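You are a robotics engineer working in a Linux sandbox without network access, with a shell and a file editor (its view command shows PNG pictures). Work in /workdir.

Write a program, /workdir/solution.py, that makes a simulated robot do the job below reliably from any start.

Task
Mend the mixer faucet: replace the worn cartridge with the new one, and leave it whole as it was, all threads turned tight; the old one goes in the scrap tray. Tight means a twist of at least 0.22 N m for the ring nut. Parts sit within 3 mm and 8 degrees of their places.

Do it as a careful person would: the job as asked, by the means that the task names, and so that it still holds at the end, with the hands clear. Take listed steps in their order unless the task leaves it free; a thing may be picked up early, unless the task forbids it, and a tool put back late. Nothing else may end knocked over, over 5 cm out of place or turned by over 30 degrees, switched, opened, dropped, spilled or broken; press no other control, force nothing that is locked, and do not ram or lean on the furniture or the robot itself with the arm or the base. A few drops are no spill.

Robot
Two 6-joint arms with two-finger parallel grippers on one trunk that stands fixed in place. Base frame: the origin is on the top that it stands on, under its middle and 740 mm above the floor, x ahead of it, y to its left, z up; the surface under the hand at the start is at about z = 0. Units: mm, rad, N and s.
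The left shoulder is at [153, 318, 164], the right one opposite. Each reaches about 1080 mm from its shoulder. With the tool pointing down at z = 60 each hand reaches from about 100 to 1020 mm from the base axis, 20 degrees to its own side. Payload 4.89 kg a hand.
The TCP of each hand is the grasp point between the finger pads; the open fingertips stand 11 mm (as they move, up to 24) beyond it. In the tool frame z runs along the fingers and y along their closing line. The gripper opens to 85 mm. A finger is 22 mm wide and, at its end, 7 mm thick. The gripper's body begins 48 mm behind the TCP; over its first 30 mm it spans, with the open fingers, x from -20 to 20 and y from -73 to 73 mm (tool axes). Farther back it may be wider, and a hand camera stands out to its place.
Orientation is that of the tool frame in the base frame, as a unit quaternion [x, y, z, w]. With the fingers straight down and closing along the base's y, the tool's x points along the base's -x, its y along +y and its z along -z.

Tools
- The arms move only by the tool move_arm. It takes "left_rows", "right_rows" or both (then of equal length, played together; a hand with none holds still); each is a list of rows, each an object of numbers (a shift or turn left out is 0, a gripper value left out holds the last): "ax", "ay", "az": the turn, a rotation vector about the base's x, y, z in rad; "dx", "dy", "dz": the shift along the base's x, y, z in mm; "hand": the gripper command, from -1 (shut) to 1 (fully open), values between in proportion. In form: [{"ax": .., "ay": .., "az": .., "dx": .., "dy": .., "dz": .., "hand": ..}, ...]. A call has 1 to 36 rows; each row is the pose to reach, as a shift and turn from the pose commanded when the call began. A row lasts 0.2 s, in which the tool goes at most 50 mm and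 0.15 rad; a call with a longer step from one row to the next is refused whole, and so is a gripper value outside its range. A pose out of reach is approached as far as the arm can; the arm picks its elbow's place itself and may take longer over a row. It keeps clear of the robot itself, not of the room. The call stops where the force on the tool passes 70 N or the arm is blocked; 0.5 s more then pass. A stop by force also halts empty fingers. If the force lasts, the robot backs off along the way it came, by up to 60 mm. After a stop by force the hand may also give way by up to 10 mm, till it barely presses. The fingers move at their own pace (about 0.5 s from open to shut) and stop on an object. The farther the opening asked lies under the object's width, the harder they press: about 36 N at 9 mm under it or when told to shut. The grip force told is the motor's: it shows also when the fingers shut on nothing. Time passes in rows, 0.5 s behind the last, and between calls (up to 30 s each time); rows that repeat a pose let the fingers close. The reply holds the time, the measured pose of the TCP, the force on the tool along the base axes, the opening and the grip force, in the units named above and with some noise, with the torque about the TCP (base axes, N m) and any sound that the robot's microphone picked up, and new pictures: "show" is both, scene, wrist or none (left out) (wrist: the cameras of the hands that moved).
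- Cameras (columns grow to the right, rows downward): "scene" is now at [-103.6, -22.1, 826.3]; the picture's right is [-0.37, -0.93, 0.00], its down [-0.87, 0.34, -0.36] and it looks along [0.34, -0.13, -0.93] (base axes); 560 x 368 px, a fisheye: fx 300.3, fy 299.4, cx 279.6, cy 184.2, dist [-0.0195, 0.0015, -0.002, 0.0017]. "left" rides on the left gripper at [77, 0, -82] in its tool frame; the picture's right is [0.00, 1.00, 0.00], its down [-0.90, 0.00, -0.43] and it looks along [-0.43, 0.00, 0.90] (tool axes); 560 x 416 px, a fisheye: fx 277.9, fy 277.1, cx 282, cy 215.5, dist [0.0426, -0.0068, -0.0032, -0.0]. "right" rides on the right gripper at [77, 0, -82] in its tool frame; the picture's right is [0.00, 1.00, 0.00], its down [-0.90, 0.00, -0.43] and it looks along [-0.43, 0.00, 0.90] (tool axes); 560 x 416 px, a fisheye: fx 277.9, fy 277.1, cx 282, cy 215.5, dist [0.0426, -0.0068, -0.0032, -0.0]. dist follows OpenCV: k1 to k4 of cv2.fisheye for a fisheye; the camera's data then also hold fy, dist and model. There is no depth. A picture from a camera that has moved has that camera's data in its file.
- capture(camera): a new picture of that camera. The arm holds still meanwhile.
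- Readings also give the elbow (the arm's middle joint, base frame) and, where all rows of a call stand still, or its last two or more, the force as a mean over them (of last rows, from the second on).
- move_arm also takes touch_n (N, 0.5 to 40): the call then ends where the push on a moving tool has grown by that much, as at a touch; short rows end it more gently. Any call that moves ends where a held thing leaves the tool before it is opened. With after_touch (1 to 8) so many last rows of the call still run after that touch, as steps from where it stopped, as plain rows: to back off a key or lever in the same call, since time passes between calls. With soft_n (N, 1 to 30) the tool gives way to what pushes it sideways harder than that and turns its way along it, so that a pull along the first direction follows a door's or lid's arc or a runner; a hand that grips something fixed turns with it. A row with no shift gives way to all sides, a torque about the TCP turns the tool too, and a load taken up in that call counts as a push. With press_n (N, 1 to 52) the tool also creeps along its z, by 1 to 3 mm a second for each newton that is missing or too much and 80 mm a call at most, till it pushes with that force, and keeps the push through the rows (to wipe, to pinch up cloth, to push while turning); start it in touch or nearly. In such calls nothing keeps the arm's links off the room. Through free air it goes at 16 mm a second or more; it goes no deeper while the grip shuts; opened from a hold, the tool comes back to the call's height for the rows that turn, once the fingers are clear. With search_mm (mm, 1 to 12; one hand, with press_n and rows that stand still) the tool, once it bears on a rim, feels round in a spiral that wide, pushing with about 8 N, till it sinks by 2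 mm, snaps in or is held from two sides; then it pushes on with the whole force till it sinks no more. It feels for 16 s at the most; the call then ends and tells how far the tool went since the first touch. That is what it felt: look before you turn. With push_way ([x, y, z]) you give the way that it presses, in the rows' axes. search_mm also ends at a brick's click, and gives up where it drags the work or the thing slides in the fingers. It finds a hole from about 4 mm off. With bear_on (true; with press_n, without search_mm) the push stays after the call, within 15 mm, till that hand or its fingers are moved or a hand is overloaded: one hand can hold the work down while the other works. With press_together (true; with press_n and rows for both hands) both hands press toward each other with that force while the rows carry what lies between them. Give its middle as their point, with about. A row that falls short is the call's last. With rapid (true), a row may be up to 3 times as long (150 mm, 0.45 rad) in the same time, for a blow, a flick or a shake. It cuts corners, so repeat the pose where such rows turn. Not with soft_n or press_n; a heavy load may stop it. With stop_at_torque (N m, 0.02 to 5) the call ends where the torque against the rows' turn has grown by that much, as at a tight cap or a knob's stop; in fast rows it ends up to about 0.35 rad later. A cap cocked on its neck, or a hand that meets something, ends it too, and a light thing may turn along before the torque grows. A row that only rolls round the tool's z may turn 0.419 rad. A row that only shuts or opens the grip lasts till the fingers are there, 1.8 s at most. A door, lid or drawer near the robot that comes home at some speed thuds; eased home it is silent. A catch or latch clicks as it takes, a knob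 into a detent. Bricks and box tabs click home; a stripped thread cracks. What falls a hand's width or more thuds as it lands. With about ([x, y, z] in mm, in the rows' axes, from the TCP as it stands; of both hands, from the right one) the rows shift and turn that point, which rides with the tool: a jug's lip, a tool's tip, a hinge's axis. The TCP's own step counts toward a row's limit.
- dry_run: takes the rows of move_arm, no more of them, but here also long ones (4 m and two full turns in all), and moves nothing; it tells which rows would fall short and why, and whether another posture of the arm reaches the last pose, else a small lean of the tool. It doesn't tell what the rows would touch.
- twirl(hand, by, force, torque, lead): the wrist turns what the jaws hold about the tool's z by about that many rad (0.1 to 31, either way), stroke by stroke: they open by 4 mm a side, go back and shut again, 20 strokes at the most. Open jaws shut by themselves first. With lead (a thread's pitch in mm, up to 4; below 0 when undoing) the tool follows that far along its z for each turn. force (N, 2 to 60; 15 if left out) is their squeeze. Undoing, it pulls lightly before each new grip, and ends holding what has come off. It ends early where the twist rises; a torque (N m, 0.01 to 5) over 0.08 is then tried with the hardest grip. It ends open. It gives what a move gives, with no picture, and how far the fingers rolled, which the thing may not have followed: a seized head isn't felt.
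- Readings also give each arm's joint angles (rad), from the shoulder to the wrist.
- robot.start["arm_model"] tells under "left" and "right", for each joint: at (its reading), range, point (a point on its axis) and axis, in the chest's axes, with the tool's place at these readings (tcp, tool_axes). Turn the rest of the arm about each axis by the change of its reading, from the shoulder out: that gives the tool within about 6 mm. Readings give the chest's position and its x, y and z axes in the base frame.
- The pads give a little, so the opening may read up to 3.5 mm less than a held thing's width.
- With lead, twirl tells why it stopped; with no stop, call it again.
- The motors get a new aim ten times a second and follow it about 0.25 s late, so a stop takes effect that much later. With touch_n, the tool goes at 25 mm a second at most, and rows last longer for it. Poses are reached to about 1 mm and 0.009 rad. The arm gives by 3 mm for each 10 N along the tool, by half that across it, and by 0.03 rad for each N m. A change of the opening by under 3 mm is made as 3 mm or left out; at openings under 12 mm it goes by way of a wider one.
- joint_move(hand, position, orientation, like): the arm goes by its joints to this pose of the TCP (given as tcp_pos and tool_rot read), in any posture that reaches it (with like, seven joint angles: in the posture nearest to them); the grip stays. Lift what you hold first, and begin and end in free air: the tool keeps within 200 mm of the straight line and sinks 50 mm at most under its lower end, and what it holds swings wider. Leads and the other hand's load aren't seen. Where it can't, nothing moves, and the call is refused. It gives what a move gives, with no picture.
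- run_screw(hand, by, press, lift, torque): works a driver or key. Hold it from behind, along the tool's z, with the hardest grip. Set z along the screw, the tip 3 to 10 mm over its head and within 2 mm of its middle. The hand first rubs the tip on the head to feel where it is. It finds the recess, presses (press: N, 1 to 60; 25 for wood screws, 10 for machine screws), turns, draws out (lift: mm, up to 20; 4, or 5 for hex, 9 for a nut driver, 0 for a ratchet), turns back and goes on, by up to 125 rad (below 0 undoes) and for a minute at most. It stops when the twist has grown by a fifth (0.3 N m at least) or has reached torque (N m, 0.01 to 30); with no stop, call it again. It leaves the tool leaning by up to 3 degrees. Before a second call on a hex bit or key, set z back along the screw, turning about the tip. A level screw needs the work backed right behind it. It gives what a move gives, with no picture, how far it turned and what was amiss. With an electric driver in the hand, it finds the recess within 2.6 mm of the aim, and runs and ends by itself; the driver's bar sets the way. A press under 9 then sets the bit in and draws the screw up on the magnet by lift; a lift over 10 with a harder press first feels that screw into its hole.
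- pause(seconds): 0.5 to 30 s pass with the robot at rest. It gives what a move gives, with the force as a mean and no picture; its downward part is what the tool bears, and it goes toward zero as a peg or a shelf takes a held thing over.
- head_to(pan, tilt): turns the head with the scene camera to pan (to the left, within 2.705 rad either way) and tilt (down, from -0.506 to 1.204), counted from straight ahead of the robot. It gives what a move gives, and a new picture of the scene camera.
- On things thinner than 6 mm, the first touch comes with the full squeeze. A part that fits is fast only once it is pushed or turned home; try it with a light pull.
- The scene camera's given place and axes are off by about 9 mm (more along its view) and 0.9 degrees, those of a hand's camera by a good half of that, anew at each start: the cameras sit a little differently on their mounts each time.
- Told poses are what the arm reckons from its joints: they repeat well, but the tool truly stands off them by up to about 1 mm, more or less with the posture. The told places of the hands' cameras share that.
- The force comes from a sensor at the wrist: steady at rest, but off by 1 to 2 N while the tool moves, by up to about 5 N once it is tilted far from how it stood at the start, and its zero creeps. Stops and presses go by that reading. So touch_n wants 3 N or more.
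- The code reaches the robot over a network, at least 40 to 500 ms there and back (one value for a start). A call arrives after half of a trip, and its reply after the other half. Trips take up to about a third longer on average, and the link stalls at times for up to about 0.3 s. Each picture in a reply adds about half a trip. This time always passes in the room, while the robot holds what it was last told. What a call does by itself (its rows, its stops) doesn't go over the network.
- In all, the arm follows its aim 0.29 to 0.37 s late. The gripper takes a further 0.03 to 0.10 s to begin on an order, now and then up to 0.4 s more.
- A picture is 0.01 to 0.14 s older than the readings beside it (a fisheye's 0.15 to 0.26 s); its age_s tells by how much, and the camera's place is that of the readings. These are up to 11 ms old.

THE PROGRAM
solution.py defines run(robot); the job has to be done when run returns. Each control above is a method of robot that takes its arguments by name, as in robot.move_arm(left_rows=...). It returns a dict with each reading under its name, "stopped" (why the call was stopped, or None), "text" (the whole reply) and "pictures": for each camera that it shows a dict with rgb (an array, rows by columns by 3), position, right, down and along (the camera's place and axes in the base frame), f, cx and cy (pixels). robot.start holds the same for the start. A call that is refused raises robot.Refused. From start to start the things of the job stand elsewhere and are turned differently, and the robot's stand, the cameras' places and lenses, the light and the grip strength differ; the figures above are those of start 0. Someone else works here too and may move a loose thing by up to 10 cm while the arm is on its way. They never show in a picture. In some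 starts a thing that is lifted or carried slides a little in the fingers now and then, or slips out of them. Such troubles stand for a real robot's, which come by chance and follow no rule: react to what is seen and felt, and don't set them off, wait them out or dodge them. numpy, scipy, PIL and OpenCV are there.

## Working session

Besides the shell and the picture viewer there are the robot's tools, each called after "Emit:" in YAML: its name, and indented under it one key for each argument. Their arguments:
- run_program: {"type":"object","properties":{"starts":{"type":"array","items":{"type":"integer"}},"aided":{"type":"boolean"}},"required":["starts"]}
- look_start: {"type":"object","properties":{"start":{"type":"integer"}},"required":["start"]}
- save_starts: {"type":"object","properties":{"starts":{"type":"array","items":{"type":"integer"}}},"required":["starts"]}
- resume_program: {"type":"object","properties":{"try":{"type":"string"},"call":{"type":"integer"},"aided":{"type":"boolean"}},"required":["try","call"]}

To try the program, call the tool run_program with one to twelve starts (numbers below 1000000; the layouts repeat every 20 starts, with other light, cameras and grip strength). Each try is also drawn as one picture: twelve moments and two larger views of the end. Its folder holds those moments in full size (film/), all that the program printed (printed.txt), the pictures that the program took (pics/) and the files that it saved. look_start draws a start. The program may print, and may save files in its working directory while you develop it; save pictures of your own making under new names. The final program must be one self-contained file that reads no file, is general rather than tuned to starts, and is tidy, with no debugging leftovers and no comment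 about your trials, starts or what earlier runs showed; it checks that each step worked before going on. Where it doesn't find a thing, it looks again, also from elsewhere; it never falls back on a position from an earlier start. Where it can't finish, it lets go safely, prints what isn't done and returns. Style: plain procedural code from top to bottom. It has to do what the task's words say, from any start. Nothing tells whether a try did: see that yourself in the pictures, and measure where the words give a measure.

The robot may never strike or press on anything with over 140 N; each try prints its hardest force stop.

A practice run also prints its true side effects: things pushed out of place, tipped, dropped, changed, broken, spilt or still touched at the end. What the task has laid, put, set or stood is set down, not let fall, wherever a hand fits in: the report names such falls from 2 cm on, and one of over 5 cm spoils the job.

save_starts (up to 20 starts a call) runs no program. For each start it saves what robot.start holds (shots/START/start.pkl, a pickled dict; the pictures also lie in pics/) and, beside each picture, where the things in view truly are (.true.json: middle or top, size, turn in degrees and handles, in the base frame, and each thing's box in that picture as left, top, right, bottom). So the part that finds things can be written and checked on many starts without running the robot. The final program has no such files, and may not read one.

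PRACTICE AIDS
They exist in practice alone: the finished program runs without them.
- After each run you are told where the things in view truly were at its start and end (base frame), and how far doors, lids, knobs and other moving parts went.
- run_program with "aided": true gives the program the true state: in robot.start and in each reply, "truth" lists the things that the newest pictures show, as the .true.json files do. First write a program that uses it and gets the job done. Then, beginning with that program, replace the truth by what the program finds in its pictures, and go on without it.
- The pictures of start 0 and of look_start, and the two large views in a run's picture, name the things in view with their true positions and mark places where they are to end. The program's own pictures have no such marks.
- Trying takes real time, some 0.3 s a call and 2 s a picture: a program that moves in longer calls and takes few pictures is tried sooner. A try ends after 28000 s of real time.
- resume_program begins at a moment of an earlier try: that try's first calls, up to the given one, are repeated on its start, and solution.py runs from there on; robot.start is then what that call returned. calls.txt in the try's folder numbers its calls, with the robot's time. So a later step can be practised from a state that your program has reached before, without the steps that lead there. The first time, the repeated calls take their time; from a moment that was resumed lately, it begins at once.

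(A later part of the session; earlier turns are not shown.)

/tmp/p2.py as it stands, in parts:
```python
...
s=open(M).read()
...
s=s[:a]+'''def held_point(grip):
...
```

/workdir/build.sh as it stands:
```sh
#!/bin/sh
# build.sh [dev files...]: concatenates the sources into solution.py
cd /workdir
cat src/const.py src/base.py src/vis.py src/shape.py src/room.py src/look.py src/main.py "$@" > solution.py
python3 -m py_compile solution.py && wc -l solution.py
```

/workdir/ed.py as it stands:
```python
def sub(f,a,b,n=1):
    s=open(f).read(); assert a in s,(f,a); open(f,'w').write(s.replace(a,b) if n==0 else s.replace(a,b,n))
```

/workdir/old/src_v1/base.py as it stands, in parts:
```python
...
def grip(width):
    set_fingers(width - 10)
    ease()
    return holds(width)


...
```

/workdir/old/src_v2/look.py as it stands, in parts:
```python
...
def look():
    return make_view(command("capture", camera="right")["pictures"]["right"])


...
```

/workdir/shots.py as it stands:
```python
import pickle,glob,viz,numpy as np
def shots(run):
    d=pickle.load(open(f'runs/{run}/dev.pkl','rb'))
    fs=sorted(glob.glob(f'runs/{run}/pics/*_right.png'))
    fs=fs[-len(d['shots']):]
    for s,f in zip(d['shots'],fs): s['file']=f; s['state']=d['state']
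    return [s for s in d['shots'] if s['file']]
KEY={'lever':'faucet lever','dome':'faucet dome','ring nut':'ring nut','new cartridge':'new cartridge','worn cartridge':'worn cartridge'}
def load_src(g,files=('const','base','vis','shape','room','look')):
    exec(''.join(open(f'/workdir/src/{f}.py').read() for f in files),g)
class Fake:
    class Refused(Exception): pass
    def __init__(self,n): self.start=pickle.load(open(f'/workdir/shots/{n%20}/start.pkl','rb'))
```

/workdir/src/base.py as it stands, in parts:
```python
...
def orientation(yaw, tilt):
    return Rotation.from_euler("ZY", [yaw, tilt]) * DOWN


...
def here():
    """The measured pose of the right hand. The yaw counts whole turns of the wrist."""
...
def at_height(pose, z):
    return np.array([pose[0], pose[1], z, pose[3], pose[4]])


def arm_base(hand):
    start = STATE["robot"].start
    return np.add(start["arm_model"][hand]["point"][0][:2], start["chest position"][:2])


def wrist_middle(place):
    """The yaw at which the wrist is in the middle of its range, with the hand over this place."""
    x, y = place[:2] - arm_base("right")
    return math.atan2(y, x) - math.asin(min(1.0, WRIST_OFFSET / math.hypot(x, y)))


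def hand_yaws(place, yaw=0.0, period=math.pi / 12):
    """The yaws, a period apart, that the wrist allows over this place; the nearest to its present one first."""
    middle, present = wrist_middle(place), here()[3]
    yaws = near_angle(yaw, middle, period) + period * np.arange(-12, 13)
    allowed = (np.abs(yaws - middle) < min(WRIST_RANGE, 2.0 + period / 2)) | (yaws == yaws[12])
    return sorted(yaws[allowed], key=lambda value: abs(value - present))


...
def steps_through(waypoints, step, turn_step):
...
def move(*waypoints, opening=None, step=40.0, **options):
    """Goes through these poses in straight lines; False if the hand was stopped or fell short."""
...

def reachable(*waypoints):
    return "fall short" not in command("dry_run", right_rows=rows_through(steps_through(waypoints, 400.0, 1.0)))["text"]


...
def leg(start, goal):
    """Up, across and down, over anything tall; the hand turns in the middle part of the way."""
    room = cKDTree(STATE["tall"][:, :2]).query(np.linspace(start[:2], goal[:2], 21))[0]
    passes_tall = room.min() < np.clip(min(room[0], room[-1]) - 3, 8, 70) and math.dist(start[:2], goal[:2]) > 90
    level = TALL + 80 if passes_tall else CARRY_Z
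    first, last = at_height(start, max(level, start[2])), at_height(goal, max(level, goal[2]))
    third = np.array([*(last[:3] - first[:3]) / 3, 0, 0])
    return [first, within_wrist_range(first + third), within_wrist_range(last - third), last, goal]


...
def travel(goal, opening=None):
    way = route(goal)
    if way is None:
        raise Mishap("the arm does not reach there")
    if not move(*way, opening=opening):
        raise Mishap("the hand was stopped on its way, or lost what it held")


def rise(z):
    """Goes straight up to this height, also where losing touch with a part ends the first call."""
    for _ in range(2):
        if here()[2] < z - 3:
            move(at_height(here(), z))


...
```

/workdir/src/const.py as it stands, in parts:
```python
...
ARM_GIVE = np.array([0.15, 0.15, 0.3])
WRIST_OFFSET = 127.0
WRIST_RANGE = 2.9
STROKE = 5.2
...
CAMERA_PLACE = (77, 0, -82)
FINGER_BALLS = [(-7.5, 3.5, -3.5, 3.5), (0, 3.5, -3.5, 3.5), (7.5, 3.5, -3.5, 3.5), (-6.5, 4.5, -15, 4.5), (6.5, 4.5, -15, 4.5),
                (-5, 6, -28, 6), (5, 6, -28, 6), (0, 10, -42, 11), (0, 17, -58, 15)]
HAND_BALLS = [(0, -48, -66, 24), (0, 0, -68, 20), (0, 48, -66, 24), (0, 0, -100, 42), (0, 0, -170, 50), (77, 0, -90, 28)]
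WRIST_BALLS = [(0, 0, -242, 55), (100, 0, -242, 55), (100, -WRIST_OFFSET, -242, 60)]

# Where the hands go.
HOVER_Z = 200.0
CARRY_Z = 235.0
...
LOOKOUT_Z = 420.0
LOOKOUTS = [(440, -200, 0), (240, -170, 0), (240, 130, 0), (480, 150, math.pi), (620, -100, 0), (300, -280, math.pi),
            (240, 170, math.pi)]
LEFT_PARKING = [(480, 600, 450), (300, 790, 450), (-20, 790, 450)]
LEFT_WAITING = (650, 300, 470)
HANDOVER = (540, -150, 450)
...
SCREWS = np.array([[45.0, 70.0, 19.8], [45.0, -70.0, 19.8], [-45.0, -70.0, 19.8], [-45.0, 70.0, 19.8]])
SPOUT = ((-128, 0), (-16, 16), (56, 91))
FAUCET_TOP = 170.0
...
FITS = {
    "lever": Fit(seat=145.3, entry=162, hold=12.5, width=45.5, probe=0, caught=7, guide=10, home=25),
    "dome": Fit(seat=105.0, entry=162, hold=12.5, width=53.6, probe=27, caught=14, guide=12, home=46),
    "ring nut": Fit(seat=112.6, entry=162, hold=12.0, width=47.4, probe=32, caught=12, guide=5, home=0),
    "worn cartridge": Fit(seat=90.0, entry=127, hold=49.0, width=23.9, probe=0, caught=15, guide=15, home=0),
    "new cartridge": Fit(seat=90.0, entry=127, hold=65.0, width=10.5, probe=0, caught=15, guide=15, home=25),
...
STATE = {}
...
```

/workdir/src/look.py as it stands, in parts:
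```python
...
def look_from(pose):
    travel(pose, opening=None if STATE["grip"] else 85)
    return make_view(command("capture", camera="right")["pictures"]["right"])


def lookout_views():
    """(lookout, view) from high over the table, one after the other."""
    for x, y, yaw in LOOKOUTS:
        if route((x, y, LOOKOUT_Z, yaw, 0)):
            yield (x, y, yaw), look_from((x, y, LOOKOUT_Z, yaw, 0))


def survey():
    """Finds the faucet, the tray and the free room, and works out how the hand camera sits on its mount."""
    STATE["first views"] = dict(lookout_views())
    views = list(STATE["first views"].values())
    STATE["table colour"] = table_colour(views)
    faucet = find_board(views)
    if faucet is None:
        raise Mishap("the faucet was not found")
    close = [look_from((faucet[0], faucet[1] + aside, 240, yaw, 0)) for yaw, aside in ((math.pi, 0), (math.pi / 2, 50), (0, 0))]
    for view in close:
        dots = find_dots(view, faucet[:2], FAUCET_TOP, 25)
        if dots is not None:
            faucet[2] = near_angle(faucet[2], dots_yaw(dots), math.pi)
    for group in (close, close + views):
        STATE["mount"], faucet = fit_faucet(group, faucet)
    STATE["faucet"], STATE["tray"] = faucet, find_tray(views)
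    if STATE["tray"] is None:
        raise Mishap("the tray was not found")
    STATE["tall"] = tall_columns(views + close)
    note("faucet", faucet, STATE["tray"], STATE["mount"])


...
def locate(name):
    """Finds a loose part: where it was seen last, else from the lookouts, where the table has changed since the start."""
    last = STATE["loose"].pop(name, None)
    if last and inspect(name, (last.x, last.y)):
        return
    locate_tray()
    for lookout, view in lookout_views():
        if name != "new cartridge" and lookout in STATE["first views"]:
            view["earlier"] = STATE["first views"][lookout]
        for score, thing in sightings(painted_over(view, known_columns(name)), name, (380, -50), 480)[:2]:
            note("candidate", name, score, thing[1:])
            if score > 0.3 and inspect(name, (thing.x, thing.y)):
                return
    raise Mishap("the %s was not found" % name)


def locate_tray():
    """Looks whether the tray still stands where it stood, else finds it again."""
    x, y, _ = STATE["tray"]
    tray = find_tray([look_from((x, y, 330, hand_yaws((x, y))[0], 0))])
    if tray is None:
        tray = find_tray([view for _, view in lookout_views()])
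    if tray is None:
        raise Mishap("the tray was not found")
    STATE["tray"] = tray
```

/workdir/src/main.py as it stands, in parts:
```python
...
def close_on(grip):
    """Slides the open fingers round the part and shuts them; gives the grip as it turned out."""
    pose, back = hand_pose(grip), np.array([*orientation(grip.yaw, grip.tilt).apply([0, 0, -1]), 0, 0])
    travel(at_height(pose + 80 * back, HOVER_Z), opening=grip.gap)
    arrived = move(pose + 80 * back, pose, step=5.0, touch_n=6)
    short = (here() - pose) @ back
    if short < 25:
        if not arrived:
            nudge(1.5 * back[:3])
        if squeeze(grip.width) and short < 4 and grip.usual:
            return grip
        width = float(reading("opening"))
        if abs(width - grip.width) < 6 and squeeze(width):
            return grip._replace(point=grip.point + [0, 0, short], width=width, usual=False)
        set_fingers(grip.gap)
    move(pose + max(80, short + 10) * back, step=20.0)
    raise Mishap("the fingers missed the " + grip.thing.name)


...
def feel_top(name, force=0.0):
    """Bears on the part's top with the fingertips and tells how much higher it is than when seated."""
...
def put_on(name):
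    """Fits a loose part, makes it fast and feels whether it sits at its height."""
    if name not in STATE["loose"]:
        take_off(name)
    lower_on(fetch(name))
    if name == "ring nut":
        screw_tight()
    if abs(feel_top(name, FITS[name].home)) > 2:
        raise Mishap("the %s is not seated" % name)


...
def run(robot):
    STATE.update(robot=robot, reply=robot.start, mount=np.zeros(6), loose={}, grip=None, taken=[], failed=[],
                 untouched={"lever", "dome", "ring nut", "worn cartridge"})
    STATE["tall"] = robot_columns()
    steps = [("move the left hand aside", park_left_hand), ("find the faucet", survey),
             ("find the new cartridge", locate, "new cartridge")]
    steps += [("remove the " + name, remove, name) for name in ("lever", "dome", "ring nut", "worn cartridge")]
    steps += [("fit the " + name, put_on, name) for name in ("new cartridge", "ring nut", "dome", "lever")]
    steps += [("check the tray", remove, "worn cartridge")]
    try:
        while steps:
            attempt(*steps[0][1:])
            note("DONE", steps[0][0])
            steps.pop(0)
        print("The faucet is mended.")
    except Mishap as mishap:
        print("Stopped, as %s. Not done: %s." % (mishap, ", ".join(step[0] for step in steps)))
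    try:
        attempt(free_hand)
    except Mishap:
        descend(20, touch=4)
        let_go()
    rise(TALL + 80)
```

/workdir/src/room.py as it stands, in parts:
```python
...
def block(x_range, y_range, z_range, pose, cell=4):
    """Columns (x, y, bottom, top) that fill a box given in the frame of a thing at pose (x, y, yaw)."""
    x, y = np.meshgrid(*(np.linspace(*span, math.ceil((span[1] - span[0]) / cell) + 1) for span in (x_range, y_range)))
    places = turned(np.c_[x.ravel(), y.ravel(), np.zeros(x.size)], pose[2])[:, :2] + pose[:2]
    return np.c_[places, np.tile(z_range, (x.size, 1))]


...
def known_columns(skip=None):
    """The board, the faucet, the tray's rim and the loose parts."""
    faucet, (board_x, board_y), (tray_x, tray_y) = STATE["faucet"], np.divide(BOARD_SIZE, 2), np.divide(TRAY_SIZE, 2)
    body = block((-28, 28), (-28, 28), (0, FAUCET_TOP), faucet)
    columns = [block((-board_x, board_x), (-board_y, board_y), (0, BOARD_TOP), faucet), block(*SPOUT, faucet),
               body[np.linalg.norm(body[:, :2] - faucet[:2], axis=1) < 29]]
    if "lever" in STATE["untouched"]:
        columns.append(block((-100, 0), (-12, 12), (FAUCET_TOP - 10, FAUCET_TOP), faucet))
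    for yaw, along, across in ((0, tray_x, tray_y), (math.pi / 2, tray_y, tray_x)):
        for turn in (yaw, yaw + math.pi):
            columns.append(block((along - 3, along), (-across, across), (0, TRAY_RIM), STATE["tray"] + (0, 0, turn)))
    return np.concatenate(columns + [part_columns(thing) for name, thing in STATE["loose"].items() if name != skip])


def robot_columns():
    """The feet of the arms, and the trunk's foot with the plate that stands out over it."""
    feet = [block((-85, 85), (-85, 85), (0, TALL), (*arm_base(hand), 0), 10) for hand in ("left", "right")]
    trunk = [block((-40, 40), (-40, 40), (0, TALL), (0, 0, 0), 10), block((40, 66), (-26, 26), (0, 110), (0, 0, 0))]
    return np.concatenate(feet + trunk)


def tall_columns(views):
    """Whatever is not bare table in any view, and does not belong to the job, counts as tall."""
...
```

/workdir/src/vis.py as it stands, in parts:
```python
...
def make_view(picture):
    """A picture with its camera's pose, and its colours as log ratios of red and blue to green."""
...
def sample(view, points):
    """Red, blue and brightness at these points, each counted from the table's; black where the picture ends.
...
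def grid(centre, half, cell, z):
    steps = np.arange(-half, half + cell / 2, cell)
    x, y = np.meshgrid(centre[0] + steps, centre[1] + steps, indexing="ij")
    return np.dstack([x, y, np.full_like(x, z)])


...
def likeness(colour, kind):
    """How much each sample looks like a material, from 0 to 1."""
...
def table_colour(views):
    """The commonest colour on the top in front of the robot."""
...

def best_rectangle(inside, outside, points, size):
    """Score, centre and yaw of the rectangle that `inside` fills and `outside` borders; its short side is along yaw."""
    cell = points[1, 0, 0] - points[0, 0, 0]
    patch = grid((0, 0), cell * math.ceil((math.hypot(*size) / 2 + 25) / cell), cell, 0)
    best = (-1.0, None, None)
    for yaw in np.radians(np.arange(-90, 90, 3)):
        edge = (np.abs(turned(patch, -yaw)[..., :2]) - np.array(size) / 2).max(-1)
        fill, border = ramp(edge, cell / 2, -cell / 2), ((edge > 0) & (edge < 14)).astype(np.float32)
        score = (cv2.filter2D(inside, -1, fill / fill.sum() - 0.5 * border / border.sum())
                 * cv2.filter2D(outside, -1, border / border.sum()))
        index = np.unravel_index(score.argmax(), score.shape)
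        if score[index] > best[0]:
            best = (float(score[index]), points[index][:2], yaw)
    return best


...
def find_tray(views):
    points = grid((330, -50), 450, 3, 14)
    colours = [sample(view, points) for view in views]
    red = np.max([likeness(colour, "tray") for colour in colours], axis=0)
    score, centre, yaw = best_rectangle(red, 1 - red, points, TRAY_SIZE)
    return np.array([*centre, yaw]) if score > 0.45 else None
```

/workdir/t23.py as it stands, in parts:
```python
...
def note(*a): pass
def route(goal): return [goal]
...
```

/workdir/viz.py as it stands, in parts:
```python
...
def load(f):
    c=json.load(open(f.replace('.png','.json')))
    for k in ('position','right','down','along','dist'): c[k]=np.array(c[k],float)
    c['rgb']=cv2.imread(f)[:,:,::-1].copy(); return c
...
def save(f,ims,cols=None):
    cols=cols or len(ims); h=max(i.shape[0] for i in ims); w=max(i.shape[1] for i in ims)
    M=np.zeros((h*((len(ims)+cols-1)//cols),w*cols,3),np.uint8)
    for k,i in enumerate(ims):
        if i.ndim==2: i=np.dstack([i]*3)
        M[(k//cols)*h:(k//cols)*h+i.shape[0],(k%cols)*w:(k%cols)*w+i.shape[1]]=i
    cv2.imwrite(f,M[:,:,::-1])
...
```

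View /workdir/tmp/m.png

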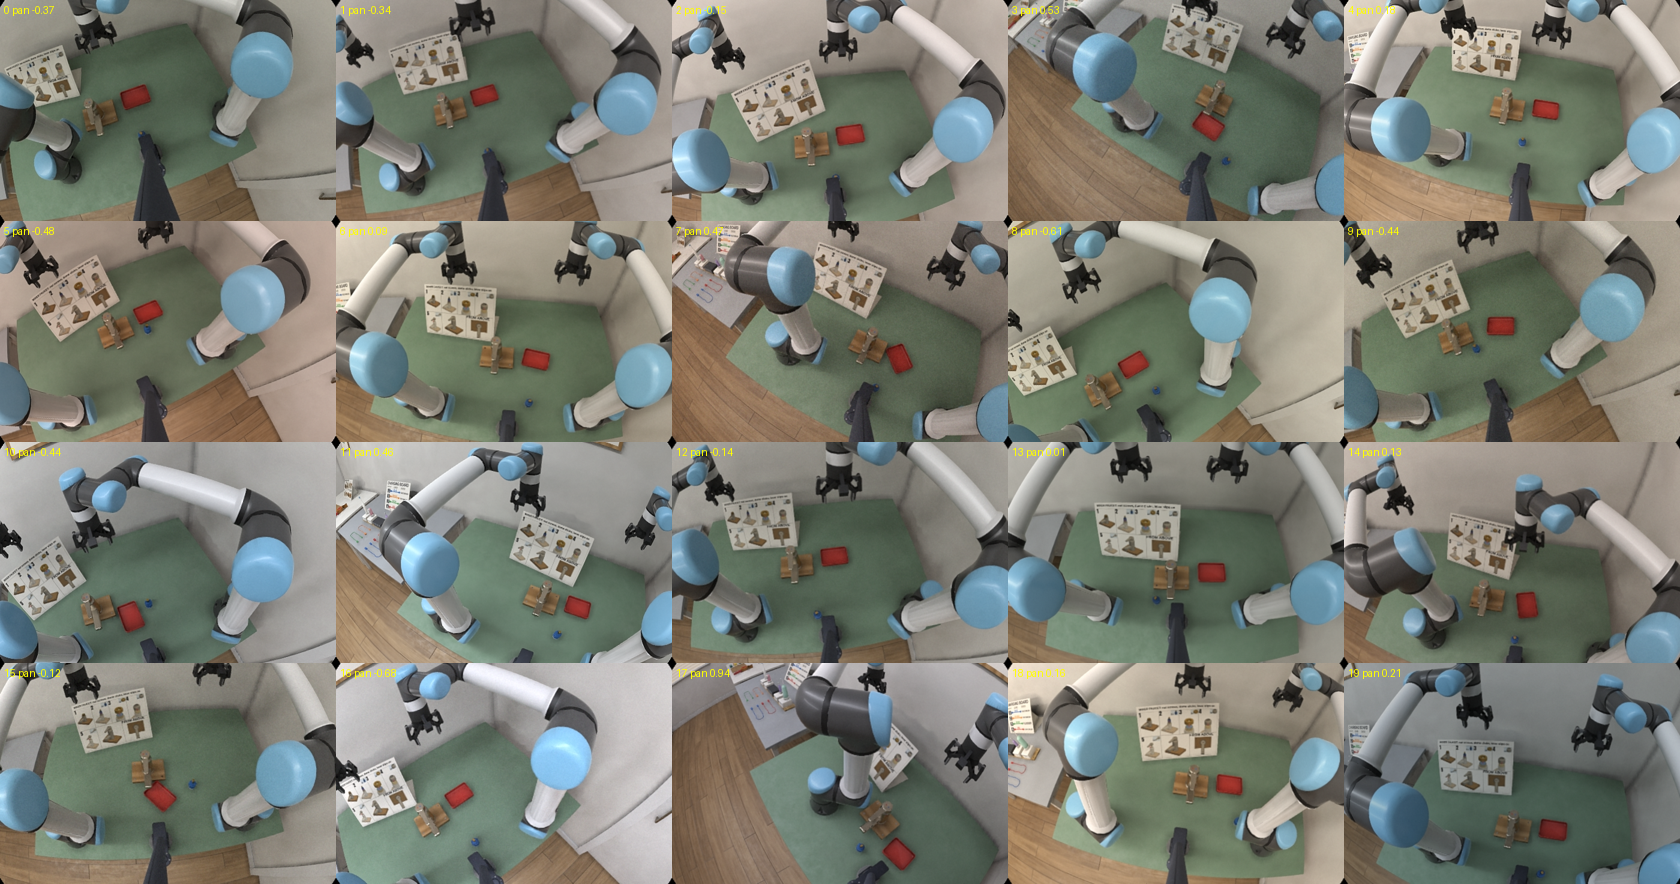

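```bash
cd /workdir; cat > t25.py <<'EOF'
from t23 import *
import json
seen={}
for run in sorted(glob.glob('runs/01[689]*')+glob.glob('runs/020*')):
    n=int(run.split('start')[1])%20
    seen[n]=run
tiles=[]
for n in range(20):
    st=pickle.load(open(f'shots/{n}/start.pkl','rb'))
    STATE['robot']=Fake(n); STATE['mount']=np.zeros(6)
    T=json.load(open(glob.glob(f'shots/{n}/pics/*scene.true.json')[0]))
    T=T if isinstance(T,list) else T.get('things',T)
    d={o['name']:o for o in T}
    v=make_view(st['pictures']['scene']); STATE['table colour']=table_colour([v])
    pts=grid((300,-300),700,5,0); tb=likeness(sample(v,pts),'table')>0.5
    lab,k=ndimage.label(ndimage.binary_opening(tb,iterations=2)); big=lab==np.argmax(np.bincount(lab.ravel())[1:])+1
    P=pts[big]
    sel=P[(P[:,0]>300)&(P[:,0]<520)]
    print(n,'base',arm_base('right').round(),'faucet',d.get('faucet dome',{}).get('centre'),'cart',d.get('new cartridge',{}).get('centre'),'edge y',sel[:,1].min(),'edge x',P[np.abs(P[:,1]+250)<100][:,0].max(),seen.get(n))
EOF
python3 t25.py
```

```text
0 base [  60. -420.] faucet [270.0, 180.0, 124.0] cart [98.0, 8.0, 36.0] edge y -490.0 edge x 755.0 runs/020_start60
1 base [  60. -420.] faucet [370.0, 130.0, 124.0] cart [95.0, -2.0, 36.0] edge y -560.0 edge x 815.0 runs/019_start41
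2 base [  60. -420.] faucet [270.0, 80.0, 124.0] cart [84.0, -15.0, 36.0] edge y -595.0 edge x 725.0 runs/020_start62
3 base [  60. -420.] faucet [370.0, 80.0, 124.0] cart [107.0, -103.0, 36.0] edge y -600.0 edge x 835.0 runs/019_start43
4 base [  60. -420.] faucet [370.0, 130.0, 124.0] cart [194.0, 24.0, 36.0] edge y -560.0 edge x 825.0 runs/018_start4
5 base [  60. -420.] faucet [370.0, 30.0, 124.0] cart [300.0, -124.0, 36.0] edge y -655.0 edge x 840.0 runs/020_start65
6 base [  60. -420.] faucet [370.0, 80.0, 124.0] cart [130.0, -90.0, 36.0] edge y -600.0 edge x 860.0 runs/019_start46
7 base [  60. -420.] faucet [270.0, 80.0, 124.0] cart [87.0, -36.0, 36.0] edge y -615.0 edge x 755.0 runs/020_start67
8 base [  60. -420.] faucet [270.0, 130.0, 124.0] cart [120.0, -95.0, 36.0] edge y -540.0 edge x 740.0 runs/020_start68
9 base [  60. -420.] faucet [370.0, 80.0, 124.0] cart [261.0, -1.0, 36.0] edge y -610.0 edge x 840.0 runs/016_start29
10 base [  60. -420.] faucet [320.0, 180.0, 124.0] cart [254.0, -77.0, 36.0] edge y -510.0 edge x 760.0 runs/020_start10
11 base [  60. -420.] faucet [370.0, 30.0, 124.0] cart [212.0, -105.0, 36.0] edge y -610.0 edge x 860.0 runs/016_start31
12 base [  60. -420.] faucet [370.0, 130.0, 124.0] cart [100.0, 45.0, 36.0] edge y -525.0 edge x 835.0 None
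13 base [  60. -420.] faucet [220.0, 30.0, 124.0] cart [101.0, 96.0, 36.0] edge y -655.0 edge x 690.0 runs/018_start13
14 base [  60. -420.] faucet [320.0, 180.0, 124.0] cart [119.0, 11.0, 36.0] edge y -475.0 edge x 750.0 None
15 base [  60. -420.] faucet [370.0, 30.0, 124.0] cart [262.0, -183.0, 36.0] edge y -635.0 edge x 815.0 runs/016_start35
16 base [  60. -420.] faucet [370.0, 80.0, 124.0] cart [131.0, -45.0, 36.0] edge y -630.0 edge x 840.0 runs/016_start36
17 base [  60. -420.] faucet [220.0, 180.0, 124.0] cart [54.0, 127.0, 36.0] edge y -515.0 edge x 670.0 runs/020_start77
18 base [  60. -420.] faucet [320.0, -20.0, 124.0] cart [154.0, -267.0, 36.0] edge y -615.0 edge x 735.0 runs/020_start78
19 base [  60. -420.] faucet [270.0, 80.0, 124.0] cart [64.0, -89.0, 36.0] edge y -590.0 edge x 725.0 runs/018_start19
```

```bash
cd /workdir; cat > t26.py <<'EOF'
from t23 import *
STATE['mount']=np.zeros(6)
v=make_view(viz.load('runs/021_start60/pics/065_scene.png'))
def ray(v,p):
    d=(np.array(p,float)-v['centre'])/v['focal']; r=np.linalg.norm(d); a=r
    for _ in range(20): a=r/np.polyval([*v['dist'][::-1],1.0],a*a)
    return v['axes'].apply([*(d/r*math.sin(a)),math.cos(a)])
def hit(v,p,axis,val):
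    r=ray(v,p); return (v['place']+r*(val-v['place'][axis])/r[axis]).round()
print('foot',hit(v,(335,361),2,-740),hit(v,(355,364),2,-740))
print('table edge',hit(v,(180,280),2,0),hit(v,(310,314),2,0))
for y in (-580,-600,-620): print('corner',y,hit(v,(37,5),1,y),hit(v,(60,105),1,y),hit(v,(88,178),1,y))
EOF
python3 t26.py; python3 -c "
from PIL import Image
im=Image.open('/workdir/runs/021_start60/pics/065_scene.png'); im.resize((1120,736),Image.LANCZOS).save('/workdir/tmp/m.png')"
```

```text
foot [-299. -601. -740.] [-409. -602. -740.]
table edge [ 333. -500.    0.] [-117. -506.    0.]
corner -580 [ 675. -580.  917.] [ 685. -580.  598.] [ 686. -580.  314.]
corner -600 [ 708. -600.  919.] [ 718. -600.  587.] [ 720. -600.  292.]
corner -620 [ 742. -620.  922.] [ 752. -620.  576.] [ 754. -620.  269.]
```

View /workdir/tmp/m.png

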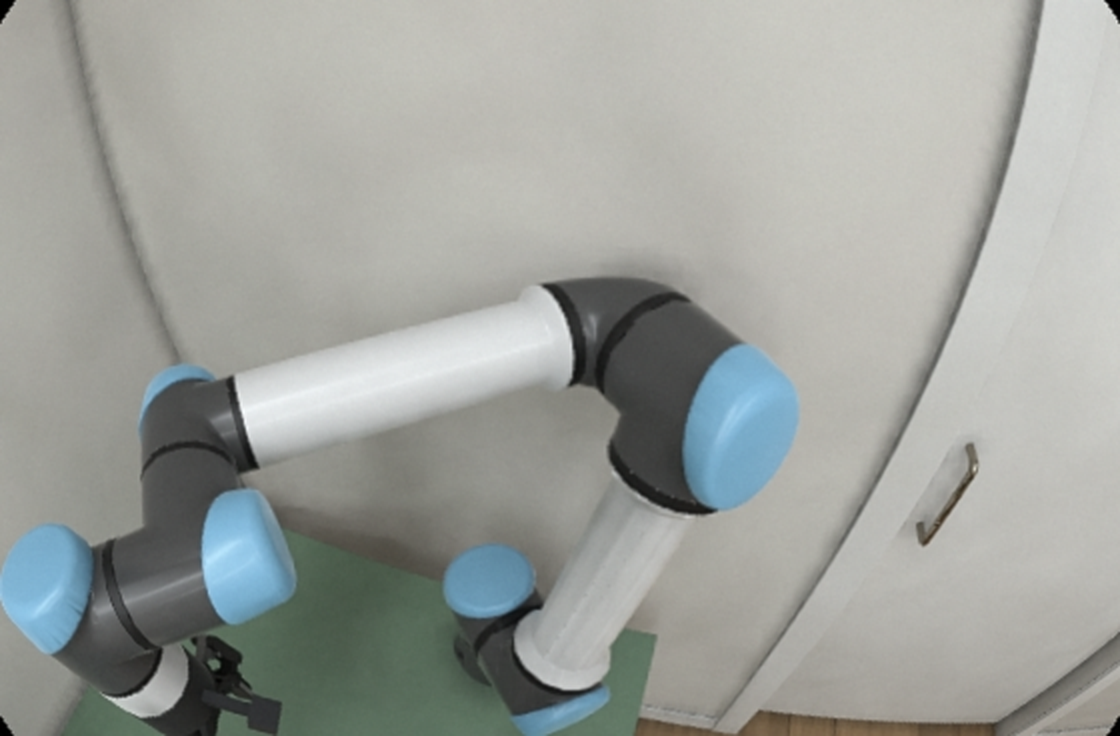

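```bash
cd /workdir; cp -r src old/src_v3
python3 - <<'EOF'
from ed import sub
c,b,v,l,m='src/const.py','src/base.py','src/vis.py','src/look.py','src/main.py'
sub(c,'''WRIST_OFFSET = 127.0
''','''SHOULDER_Z = 164.0
UPPER_ARM = 425.0
FOREARM = 392.0
ELBOW_RADIUS = 65.0
WRIST_LENGTH = 100.0
WRIST_OFFSET = 127.0
HAND_LENGTH = 242.0
''')
sub(c,'''FINGER_BALLS = [''','''
# The hand's bulk as balls in the tool frame (x, y, z, radius); a finger's y and z count from its pad and its tip.
FINGER_BALLS = [''')
sub(c,'''WRIST_BALLS = [(0, 0, -242, 55), (100, 0, -242, 55), (100, -WRIST_OFFSET, -242, 60)]''',
'''WRIST_BALLS = [(0, 0, -HAND_LENGTH, 55), (WRIST_LENGTH, 0, -HAND_LENGTH, 55), (WRIST_LENGTH, -WRIST_OFFSET, -HAND_LENGTH, 60)]''')
sub(c,'''# Where the hands go.
HOVER_Z''','''# Where the hands go. The table stands against a wall in front, and a hand's width from one on the right.
WALL_GAP = 95.0
WALL_MARGIN = 12.0
LOWEST_CARRY_Z = 160.0
HOVER_Z''')
sub(c,'''[(440, -200, 0), (240, -170, 0), (240, 130, 0), (480, 150, math.pi), (620, -100, 0),''','''[(440, -200, 0), (260, -170, 0), (240, 130, 0), (480, 150, math.pi), (600, -100, 0),''')
sub(c,'LEFT_WAITING = (650, 300, 470)','LEFT_WAITING = (560, 300, 470)')
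sub(c,'''SPOUT = (''','''SPOUT_BOX = (''')
sub('src/room.py','block(*SPOUT, faucet)','block(*SPOUT_BOX, faucet)')
sub(b,'''def reachable(*waypoints):
    return "fall short" not in''','''def elbow_room(pose):
    """How far the arm stays from the wall on the right: its elbow swings back when the hand is high and near its foot."""
    wrist = pose[:3] - orientation(pose[3], pose[4]).apply([0, 0, HAND_LENGTH])
    heading, base = wrist_middle(wrist), arm_base("right")
    out, up = (wrist[:2] - base) @ (math.cos(heading), math.sin(heading)) - WRIST_LENGTH, wrist[2] - SHOULDER_Z
    span = math.hypot(out, up)
    bend = math.acos(min(1.0, (UPPER_ARM ** 2 + span ** 2 - FOREARM ** 2) / (2 * UPPER_ARM * span)))
    elbow = UPPER_ARM * math.cos(math.atan2(up, out) + bend)
    return base[1] + min(elbow * math.sin(heading), out * math.sin(heading)) - ELBOW_RADIUS - STATE["walls"][1]


def wall_room(pose):
    balls = np.array([*HAND_BALLS, WRIST_BALLS[0]])
    front = pose[0] + (orientation(pose[3], pose[4]).apply(balls[:, :3])[:, 0] + balls[:, 3]).max()
    return min(STATE["walls"][0] - front, elbow_room(pose))


def lifted(pose, z):
    """The pose at this height, or lower where the elbow would come too near the wall."""
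    while z - 5 > max(pose[2], LOWEST_CARRY_Z) and elbow_room(at_height(pose, z)) < WALL_MARGIN + 5:
        z -= 5
    return at_height(pose, z)


def reachable(*waypoints):
    """Whether the arm can go through these poses, clear of the walls and of the places where it was blocked before."""
    poses = steps_through(waypoints, 30.0, 0.3)
    if min(map(wall_room, poses)) < min(WALL_MARGIN, wall_room(here()) - 3):
        return False
    for place in STATE["blocked"]:
        if min(math.dist(pose[:3], place) for pose in poses) < min(40, math.dist(here()[:3], place) - 3):
            return False
    return "fall short" not in''')
sub(b,'''    first, last = at_height(start, max(level, start[2])), at_height(goal, max(level, goal[2]))''','''    first, last = lifted(start, max(level, start[2])), lifted(goal, max(level, goal[2]))''')
sub(b,'''    if not move(*way, opening=opening):
        raise''','''    if not move(*way, opening=opening):
        if "blocked" in STATE["reply"]["text"]:
            STATE["blocked"].append(here()[:3])
        raise''')
sub(b,'''    for _ in range(2):
        if here()[2] < z - 3:
            move(at_height(here(), z))''','''    goal = lifted(here(), z)
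    for _ in range(2):
        if here()[2] < goal[2] - 3:
            move(goal)''')
sub(v,'''def best_rectangle(''','''def find_walls(views):
    """The x of the wall in front and the y of the one on the right, from where the bare table ends."""
    points = grid((500, -400), 450, 5, 0)
    bare = np.max([likeness(sample(view, points), "table") for view in views], axis=0) > 0.5
    patches = ndimage.label(ndimage.binary_opening(bare, iterations=2))[0]
    x, y, _ = np.where((patches == np.bincount(patches[patches > 0], minlength=2).argmax())[..., None], points, 0).T
    return np.percentile(x.max(1), 70), np.percentile(y.min(0), 30) - WALL_GAP


def best_rectangle(''')
sub(l,'''    STATE["first views"] = dict(lookout_views())
    views = list(STATE["first views"].values())
    STATE["table colour"] = table_colour(views)
''','''    for lookout, view in lookout_views():
        STATE["first views"][lookout] = view
        STATE["table colour"] = table_colour(STATE["first views"].values())
        STATE["walls"] = find_walls(STATE["first views"].values())
    views = list(STATE["first views"].values())
''')
sub(l,'note("faucet", faucet, STATE["tray"], STATE["mount"])','note("faucet", faucet, STATE["tray"], STATE["mount"], STATE["walls"])')
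sub(l,'''    tray = find_tray([look_from((x, y, 330, hand_yaws((x, y))[0], 0))])
''','''    pose = lifted((x, y, HOVER_Z, hand_yaws((x, y))[0], 0), 330)
    tray = find_tray([look_from(pose)]) if route(pose) else None
''')
sub(m,'travel(at_height(pose + 80 * back, HOVER_Z), opening=grip.gap)','travel(lifted(pose + 80 * back, HOVER_Z), opening=grip.gap)')
sub(m,'''    if abs(feel_top(name, FITS[name].home)) > 2:''','''    if not -3 < feel_top(name, FITS[name].home) < 2:''')
sub(m,'''    STATE.update(robot=robot, reply=robot.start, mount=np.zeros(6), loose={}, grip=None, taken=[], failed=[],
                 untouched={"lever", "dome", "ring nut", "worn cartridge"})
    STATE["tall"] = robot_columns()''','''    STATE.update(robot=robot, reply=robot.start, mount=np.zeros(6), walls=(math.inf, -math.inf), loose={}, grip=None,
                 taken=[], failed=[], blocked=[], untouched={"lever", "dome", "ring nut", "worn cartridge"})
    STATE.update({"tall": robot_columns(), "first views": {}})''')
EOF
cat > t27.py <<'EOF'
from t23 import *
for run in sorted(glob.glob('runs/01[689]*')+glob.glob('runs/020*')):
    S=shots(run[5:]); STATE['robot']=Fake(int(run.split('start')[1])); STATE['mount']=np.zeros(6)
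    V=[make_view(viz.load(s['file'])) for s in S[:7] if s['pose'][2]>380]
    f=S[0]['state']['faucet']; out=[]
    for k in (1,2,len(V)):
        STATE['table colour']=table_colour(V[:k]); w=find_walls(V[:k]); out.append('%4.0f %4.0f'%(w[0]-f[0],w[1]-f[1]))
    print(run[5:],f[:2].round(),' | '.join(out))
STATE['walls']=(740,-600)
print(elbow_room(np.array([188.2,-92.2,351.3,0.3,0])),elbow_room(np.array([260,-170,420,0,0])),elbow_room(np.array([98,8,235,0,0])))
EOF
python3 t27.py
```

```text
016_start20 [271. 182.]  459 -772 |  459 -772 |  459 -772
016_start24 [369. 129.]  446 -764 |  446 -764 |  446 -764
016_start25 [371.  30.]  449 -775 |  449 -775 |  449 -775
016_start29 [369.  80.]  446 -770 |  446 -770 |  446 -770
016_start30 [321. 181.]  449 -766 |  449 -766 |  449 -766
016_start31 [370.  29.]  450 -769 |  450 -769 |  450 -769
016_start33 [221.  30.]  459 -770 |  459 -770 |  459 -770
016_start35 [370.  30.]  460 -780 |  460 -780 |  460 -785
016_start36 [369.  79.]  456 -774 |  456 -774 |  456 -774
016_start39 [270.  80.]  455 -775 |  455 -775 |  455 -775
018_start0 [270. 180.]  460 -780 |  465 -780 |  465 -780
018_start1 [370. 130.]  465 -780 |  465 -780 |  470 -790
018_start10 [320. 180.]  450 -770 |  450 -770 |  450 -770
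018_start13 [220.  30.]  450 -765 |  450 -765 |  450 -765
018_start17 [221. 180.]  449 -760 |  449 -760 |  449 -760
018_start18 [320. -20.]  460 -780 |  460 -780 |  455 -780
018_start19 [270.  80.]  455 -775 |  455 -775 |  455 -775
018_start2 [270.  80.]  460 -765 |  460 -765 |  460 -765
018_start3 [369.  80.]  446 -765 |  446 -765 |  446 -765
018_start4 [370. 130.]  455 -775 |  455 -775 |  455 -775
018_start6 [370.  80.]  450 -780 |  450 -780 |  455 -780
018_start7 [270.  80.]  455 -770 |  455 -770 |  455 -770
019_start40 [269. 180.]  456 -765 |  456 -765 |  456 -765
019_start41 [370. 130.]  455 -770 |  450 -770 |  450 -770
019_start42 [270.  80.]  460 -785 |  460 -790 |  460 -800
019_start43 [370.  80.]  460 -775 |  465 -775 |  465 -775
019_start45 [370.  30.]  445 -760 |  445 -760 |  445 -760
019_start46 [370.  80.]  450 -760 |  450 -760 |  450 -760
019_start48 [269. 132.]  466 -772 |  466 -772 |  466 -772
019_start50 [320. 180.]  470 -770 |  470 -770 |  470 -765
020_start10 [320. 180.]  450 -770 |  450 -770 |  455 -770
020_start60 [271. 180.]  454 -775 |  454 -775 |  459 -780
020_start62 [269.  80.]  456 -780 |  456 -780 |  466 -790
020_start65 [370.  30.]  470 -770 |  470 -770 |  470 -775
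020_start67 [270.  80.]  460 -785 |  460 -785 |  465 -790
020_start68 [270. 130.]  455 -775 |  455 -775 |  460 -775
020_start77 [220. 180.]  460 -780 |  465 -785 |  465 -790
020_start78 [320. -20.]  450 -765 |  450 -765 |  455 -765
-4.655459770107086 29.642995938989998 53.23813840677883
```

```bash
cd /workdir; python3 - <<'EOF'
from ed import sub
sub('src/look.py','''    STATE["tall"] = tall_columns(views + close)
''','''    STATE["tall"], STATE["walls"] = tall_columns(views + close), find_walls(views)
''')
EOF
sed -i "s/STATE\['mount'\]=np.zeros(6)/STATE['mount']=S[0]['state']['mount']/; s/for k in (1,2,len(V))/for k in (len(V),)/; s/runs\/01\[689\]/runs\/01[89]/" t27.py; python3 t27.py | awk '{printf "%s %s %s; ", $1,$(NF-1),$NF}'
```

```text
018_start0 455 -775; 018_start1 455 -770; 018_start10 455 -775; 018_start13 455 -770; 018_start17 459 -770; 018_start18 455 -770; 018_start19 455 -770; 018_start2 455 -770; 018_start3 456 -770; 018_start4 455 -770; 018_start6 455 -770; 018_start7 455 -770; 019_start40 456 -775; 019_start41 455 -770; 019_start42 455 -770; 019_start43 460 -770; 019_start45 455 -770; 019_start46 460 -770; 019_start48 456 -772; 019_start50 455 -775; 020_start10 460 -775; 020_start60 459 -775; 020_start62 461 -770; 020_start65 455 -770; 020_start67 455 -770; 020_start68 460 -770; 020_start77 460 -770; 020_start78 455 -770; -4.655459770107086 29.642995938989998 53.23813840677883; 
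```

```bash
cd /workdir; ./build.sh src/dev.py src/x_drop.py
```

```text
1439 solution.py
```

Emit:
run_program:
  starts: [40,41,42,43,45,46,48,50]
  aided: true

```text
start 40: the program ran to its end; ended at 778 s after 559 calls; force stops 0; side effects: none; picture: runs/022_start40/film.png
truly, at the start (base frame, mm): new cartridge middle [98.0, 8.0, 36.0], turned -36.0 degrees; faucet lever middle [232.0, 180.0, 156.0], turned -90.0 degrees; faucet dome middle [270.0, 180.0, 124.0], turned -90.0 degrees; scrap top [300.0, -20.0, 4.0], turned -90.0 degrees; leaflet middle [556.0, 459.0, 133.0], turned -99.0 degrees; scrap tray middle [300.0, -20.0, 11.0], turned -90.0 degrees
truly, at the end (base frame, mm): new cartridge middle [255.0, 190.0, 143.0], turned -107.0 degrees; faucet lever middle [459.0, 121.0, 13.0], turned -94.0 degrees; ring nut middle [571.0, 20.0, 8.0], turned -46.0 degrees; faucet dome middle [452.0, 0.0, 19.0], turned -91.0 degrees; worn cartridge middle [299.0, -22.0, 21.0], turned -91.0 degrees; scrap top [300.0, -20.0, 4.0], turned -90.0 degrees
Trying again: deliberate drop of the lever
Trying again: deliberate drop of the worn cartridge
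Trying again: deliberate drop of the new cartridge
Trying again: the new cartridge was not found
Trying again: the new cartridge was not found
Trying again: the new cartridge was not found
Trying again: the new cartridge was not found
Trying again: the new cartridge was not found
Trying again: the new cartridge was not found
Stopped, as the new cartridge was not found. Not done: fit the new cartridge, fit the ring nut, fit the dome, fit the lever, check the tray.

start 41: the program ran to its end; ended at 614 s after 367 calls; force stops 0; side effects: none; picture: runs/022_start41/film.png
truly, at the start (base frame, mm): new cartridge middle [95.0, -2.0, 36.0], turned -102.0 degrees; faucet lever middle [332.0, 130.0, 156.0], turned -90.0 degrees; faucet dome middle [370.0, 130.0, 124.0], turned -90.0 degrees; scrap top [400.0, -70.0, 4.0], turned -90.0 degrees; scrap tray middle [400.0, -70.0, 11.0], turned -90.0 degrees; leaflet middle [662.0, 187.0, 133.0], turned -97.0 degrees
truly, at the end (base frame, mm): new cartridge middle [370.0, 130.0, 126.0], turned -90.0 degrees; faucet lever middle [332.0, 130.0, 157.0], turned -90.0 degrees; faucet dome middle [370.0, 130.0, 124.0], turned -94.0 degrees; worn cartridge middle [402.0, -70.0, 40.0], turned -90.0 degrees; scrap top [400.0, -70.0, 4.0], turned -90.0 degrees; scrap tray middle [400.0, -70.0, 11.0], turned -90.0 degrees; leaflet middle [662.0, 187.0, 133.0], turned -97.0 degrees
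Trying again: deliberate drop of the ring nut
Trying again: deliberate drop of the dome
The faucet is mended.

start 42: the program ran to its end; ended at 677 s after 410 calls; force stops 0; side effects: mx worn was dropped, not set down; picture: runs/022_start42/film.png
truly, at the start (base frame, mm): new cartridge middle [84.0, -15.0, 36.0], turned 176.0 degrees; faucet lever middle [232.0, 80.0, 156.0], turned -90.0 degrees; faucet dome middle [270.0, 80.0, 124.0], turned -90.0 degrees; scrap top [300.0, -120.0, 4.0], turned -90.0 degrees; leaflet middle [487.0, 216.0, 133.0], turned -70.0 degrees
truly, at the end (base frame, mm): new cartridge middle [572.0, -240.0, 17.0], turned 90.0 degrees; faucet lever middle [482.0, -140.0, 13.0], turned -90.0 degrees; ring nut middle [59.0, -43.0, 8.0], turned -10.0 degrees; faucet dome middle [431.0, -250.0, 19.0], turned -90.0 degrees; worn cartridge middle [300.0, -121.0, 21.0], turned -90.0 degrees; scrap top [300.0, -118.0, 4.0], turned -91.0 degrees
Trying again: deliberate drop of the ring nut
Trying again: deliberate drop of the worn cartridge
Trying again: deliberate drop of the new cartridge
Trying again: there is no room to stand the new cartridge up
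Trying again: the new cartridge caught on something or slipped out of the fingers
Trying again: there is no room to stand the new cartridge up
Trying again: there is no room to stand the new cartridge up
Trying again: there is no room to stand the new cartridge up
Trying again: there is no room to stand the new cartridge up
Stopped, as there is no room to stand the new cartridge up. Not done: fit the new cartridge, fit the ring nut, fit the dome, fit the lever, check the tray.

start 43: the program ran to its end; ended at 1209 s after 738 calls; force stops 0; side effects: mx worn was dropped, not set down; mx lever was dropped, not set down; mx cartridge was dropped, not set down; mx nut was dropped, not set down; picture: runs/022_start43/film.png
truly, at the start (base frame, mm): new cartridge middle [107.0, -103.0, 36.0], turned 100.0 degrees; faucet lever middle [332.0, 80.0, 156.0], turned -90.0 degrees; faucet dome middle [370.0, 80.0, 124.0], turned -90.0 degrees; scrap top [226.0, 47.0, 4.0], turned -97.0 degrees; leaflet middle [656.0, 310.0, 133.0], turned -86.0 degrees
truly, at the end (base frame, mm): new cartridge middle [370.0, 80.0, 126.0], turned 89.0 degrees; faucet lever middle [332.0, 81.0, 157.0], turned -91.0 degrees; faucet dome middle [370.0, 80.0, 124.0], turned -83.0 degrees; worn cartridge middle [227.0, 46.0, 21.0], turned 90.0 degrees; scrap top [226.0, 47.0, 4.0], turned -97.0 degrees; scrap tray middle [226.0, 47.0, 11.0], turned -97.0 degrees
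Trying again: the hand was stopped on its way, or lost what it held
Trying again: deliberate drop of the worn cartridge
Trying again: deliberate drop of the new cartridge
Trying again: the new cartridge slipped out of the fingers
Trying again: the hand was stopped on its way, or lost what it held
Trying again: deliberate drop of the ring nut
Trying again: deliberate drop of the dome
Trying again: the fingers missed the dome
Trying again: deliberate drop of the lever
The faucet is mended.

start 45: the program ran to its end; ended at 742 s after 471 calls; force stops 0; side effects: mx worn was dropped, not set down; picture: runs/022_start45/film.png
truly, at the start (base frame, mm): new cartridge middle [300.0, -124.0, 36.0], turned 176.0 degrees; faucet lever middle [332.0, 30.0, 156.0], turned -90.0 degrees; faucet dome middle [370.0, 30.0, 124.0], turned -90.0 degrees; scrap top [400.0, -170.0, 4.0], turned -90.0 degrees; leaflet middle [604.0, 165.0, 133.0], turned -79.0 degrees
truly, at the end (base frame, mm): new cartridge middle [370.0, 30.0, 126.0], turned 90.0 degrees; faucet lever middle [332.0, 30.0, 157.0], turned -90.0 degrees; faucet dome middle [370.0, 30.0, 124.0], turned -74.0 degrees; worn cartridge middle [366.0, -119.0, 26.0], turned 51.0 degrees; scrap top [390.0, -169.0, 4.0], turned -92.0 degrees; scrap tray middle [390.0, -169.0, 11.0], turned -92.0 degrees
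Trying again: deliberate drop of the lever
Trying again: deliberate drop of the ring nut
Trying again: deliberate drop of the worn cartridge
Trying again: deliberate drop of the dome
The faucet is mended.

start 46: the program ran to its end; ended at 894 s after 466 calls; force stops 0; side effects: mx worn was dropped, not set down; picture: runs/022_start46/film.png
truly, at the start (base frame, mm): new cartridge middle [130.0, -90.0, 36.0], turned 171.0 degrees; faucet lever middle [332.0, 80.0, 156.0], turned -90.0 degrees; faucet dome middle [370.0, 80.0, 124.0], turned -90.0 degrees; scrap top [370.0, -124.0, 4.0], turned -102.0 degrees; leaflet middle [581.0, 314.0, 133.0], turned -95.0 degrees; scrap tray middle [370.0, -124.0, 11.0], turned -102.0 degrees
truly, at the end (base frame, mm): new cartridge middle [370.0, 80.0, 126.0], turned 90.0 degrees; faucet lever middle [333.0, 80.0, 156.0], turned -91.0 degrees; faucet dome middle [370.0, 80.0, 124.0], turned -95.0 degrees; worn cartridge middle [390.0, -175.0, 25.0], turned -34.0 degrees; scrap top [373.0, -126.0, 4.0], turned -101.0 degrees; scrap tray middle [373.0, -126.0, 11.0], turned -101.0 degrees
Trying again: deliberate drop of the lever
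Trying again: deliberate drop of the worn cartridge
Trying again: deliberate drop of the dome
The faucet is mended.

start 48: the program ran to its end; ended at 770 s after 488 calls; force stops 0; side effects: none; picture: runs/022_start48/film.png
truly, at the start (base frame, mm): new cartridge middle [120.0, -95.0, 36.0], turned -176.0 degrees; faucet lever middle [232.0, 130.0, 156.0], turned -90.0 degrees; faucet dome middle [270.0, 130.0, 124.0], turned -90.0 degrees; scrap top [300.0, -70.0, 4.0], turned -90.0 degrees; leaflet middle [549.0, 424.0, 133.0], turned -99.0 degrees
truly, at the end (base frame, mm): new cartridge middle [270.0, 130.0, 126.0], turned -90.0 degrees; faucet lever middle [232.0, 130.0, 157.0], turned -90.0 degrees; faucet dome middle [270.0, 130.0, 124.0], turned -91.0 degrees; worn cartridge middle [300.0, -68.0, 40.0], turned -112.0 degrees; scrap top [300.0, -70.0, 4.0], turned -90.0 degrees; scrap tray middle [300.0, -70.0, 11.0], turned -90.0 degrees
Trying again: deliberate drop of the lever
Trying again: deliberate drop of the new cartridge
Trying again: deliberate drop of the ring nut
The faucet is mended.

start 50: the program ran to its end; ended at 833 s after 468 calls; force stops 0; side effects: none; picture: runs/022_start50/film.png
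truly, at the start (base frame, mm): new cartridge middle [254.0, -77.0, 36.0], turned 133.0 degrees; faucet lever middle [282.0, 180.0, 156.0], turned -90.0 degrees; faucet dome middle [320.0, 180.0, 124.0], turned -90.0 degrees; scrap top [228.0, 28.0, 4.0], turned -179.0 degrees; leaflet middle [543.0, 437.0, 133.0], turned -71.0 degrees
truly, at the end (base frame, mm): new cartridge middle [320.0, 180.0, 126.0], turned 90.0 degrees; faucet lever middle [616.0, 124.0, 13.0], turned -99.0 degrees; ring nut middle [320.0, 180.0, 121.0], turned -24.0 degrees; faucet dome middle [33.0, 74.0, 27.0], turned -134.0 degrees; worn cartridge middle [228.0, 23.0, 40.0], turned -112.0 degrees; scrap top [228.0, 22.0, 4.0], turned 180.0 degrees; leaflet middle [543.0, 437.0, 133.0], turned -71.0 degrees
Trying again: deliberate drop of the lever
Trying again: deliberate drop of the dome
Trying again: the worn cartridge slipped out of the fingers
Trying again: deliberate drop of the new cartridge
Trying again: the fingers missed the dome
Trying again: the fingers missed the dome
Trying again: the fingers missed the dome
Trying again: the fingers missed the dome
Trying again: the fingers missed the dome
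Trying again: the fingers missed the dome
Trying again: the fingers missed the dome
Stopped, as the fingers missed the dome. Not done: fit the dome, fit the lever, check the tray.
```

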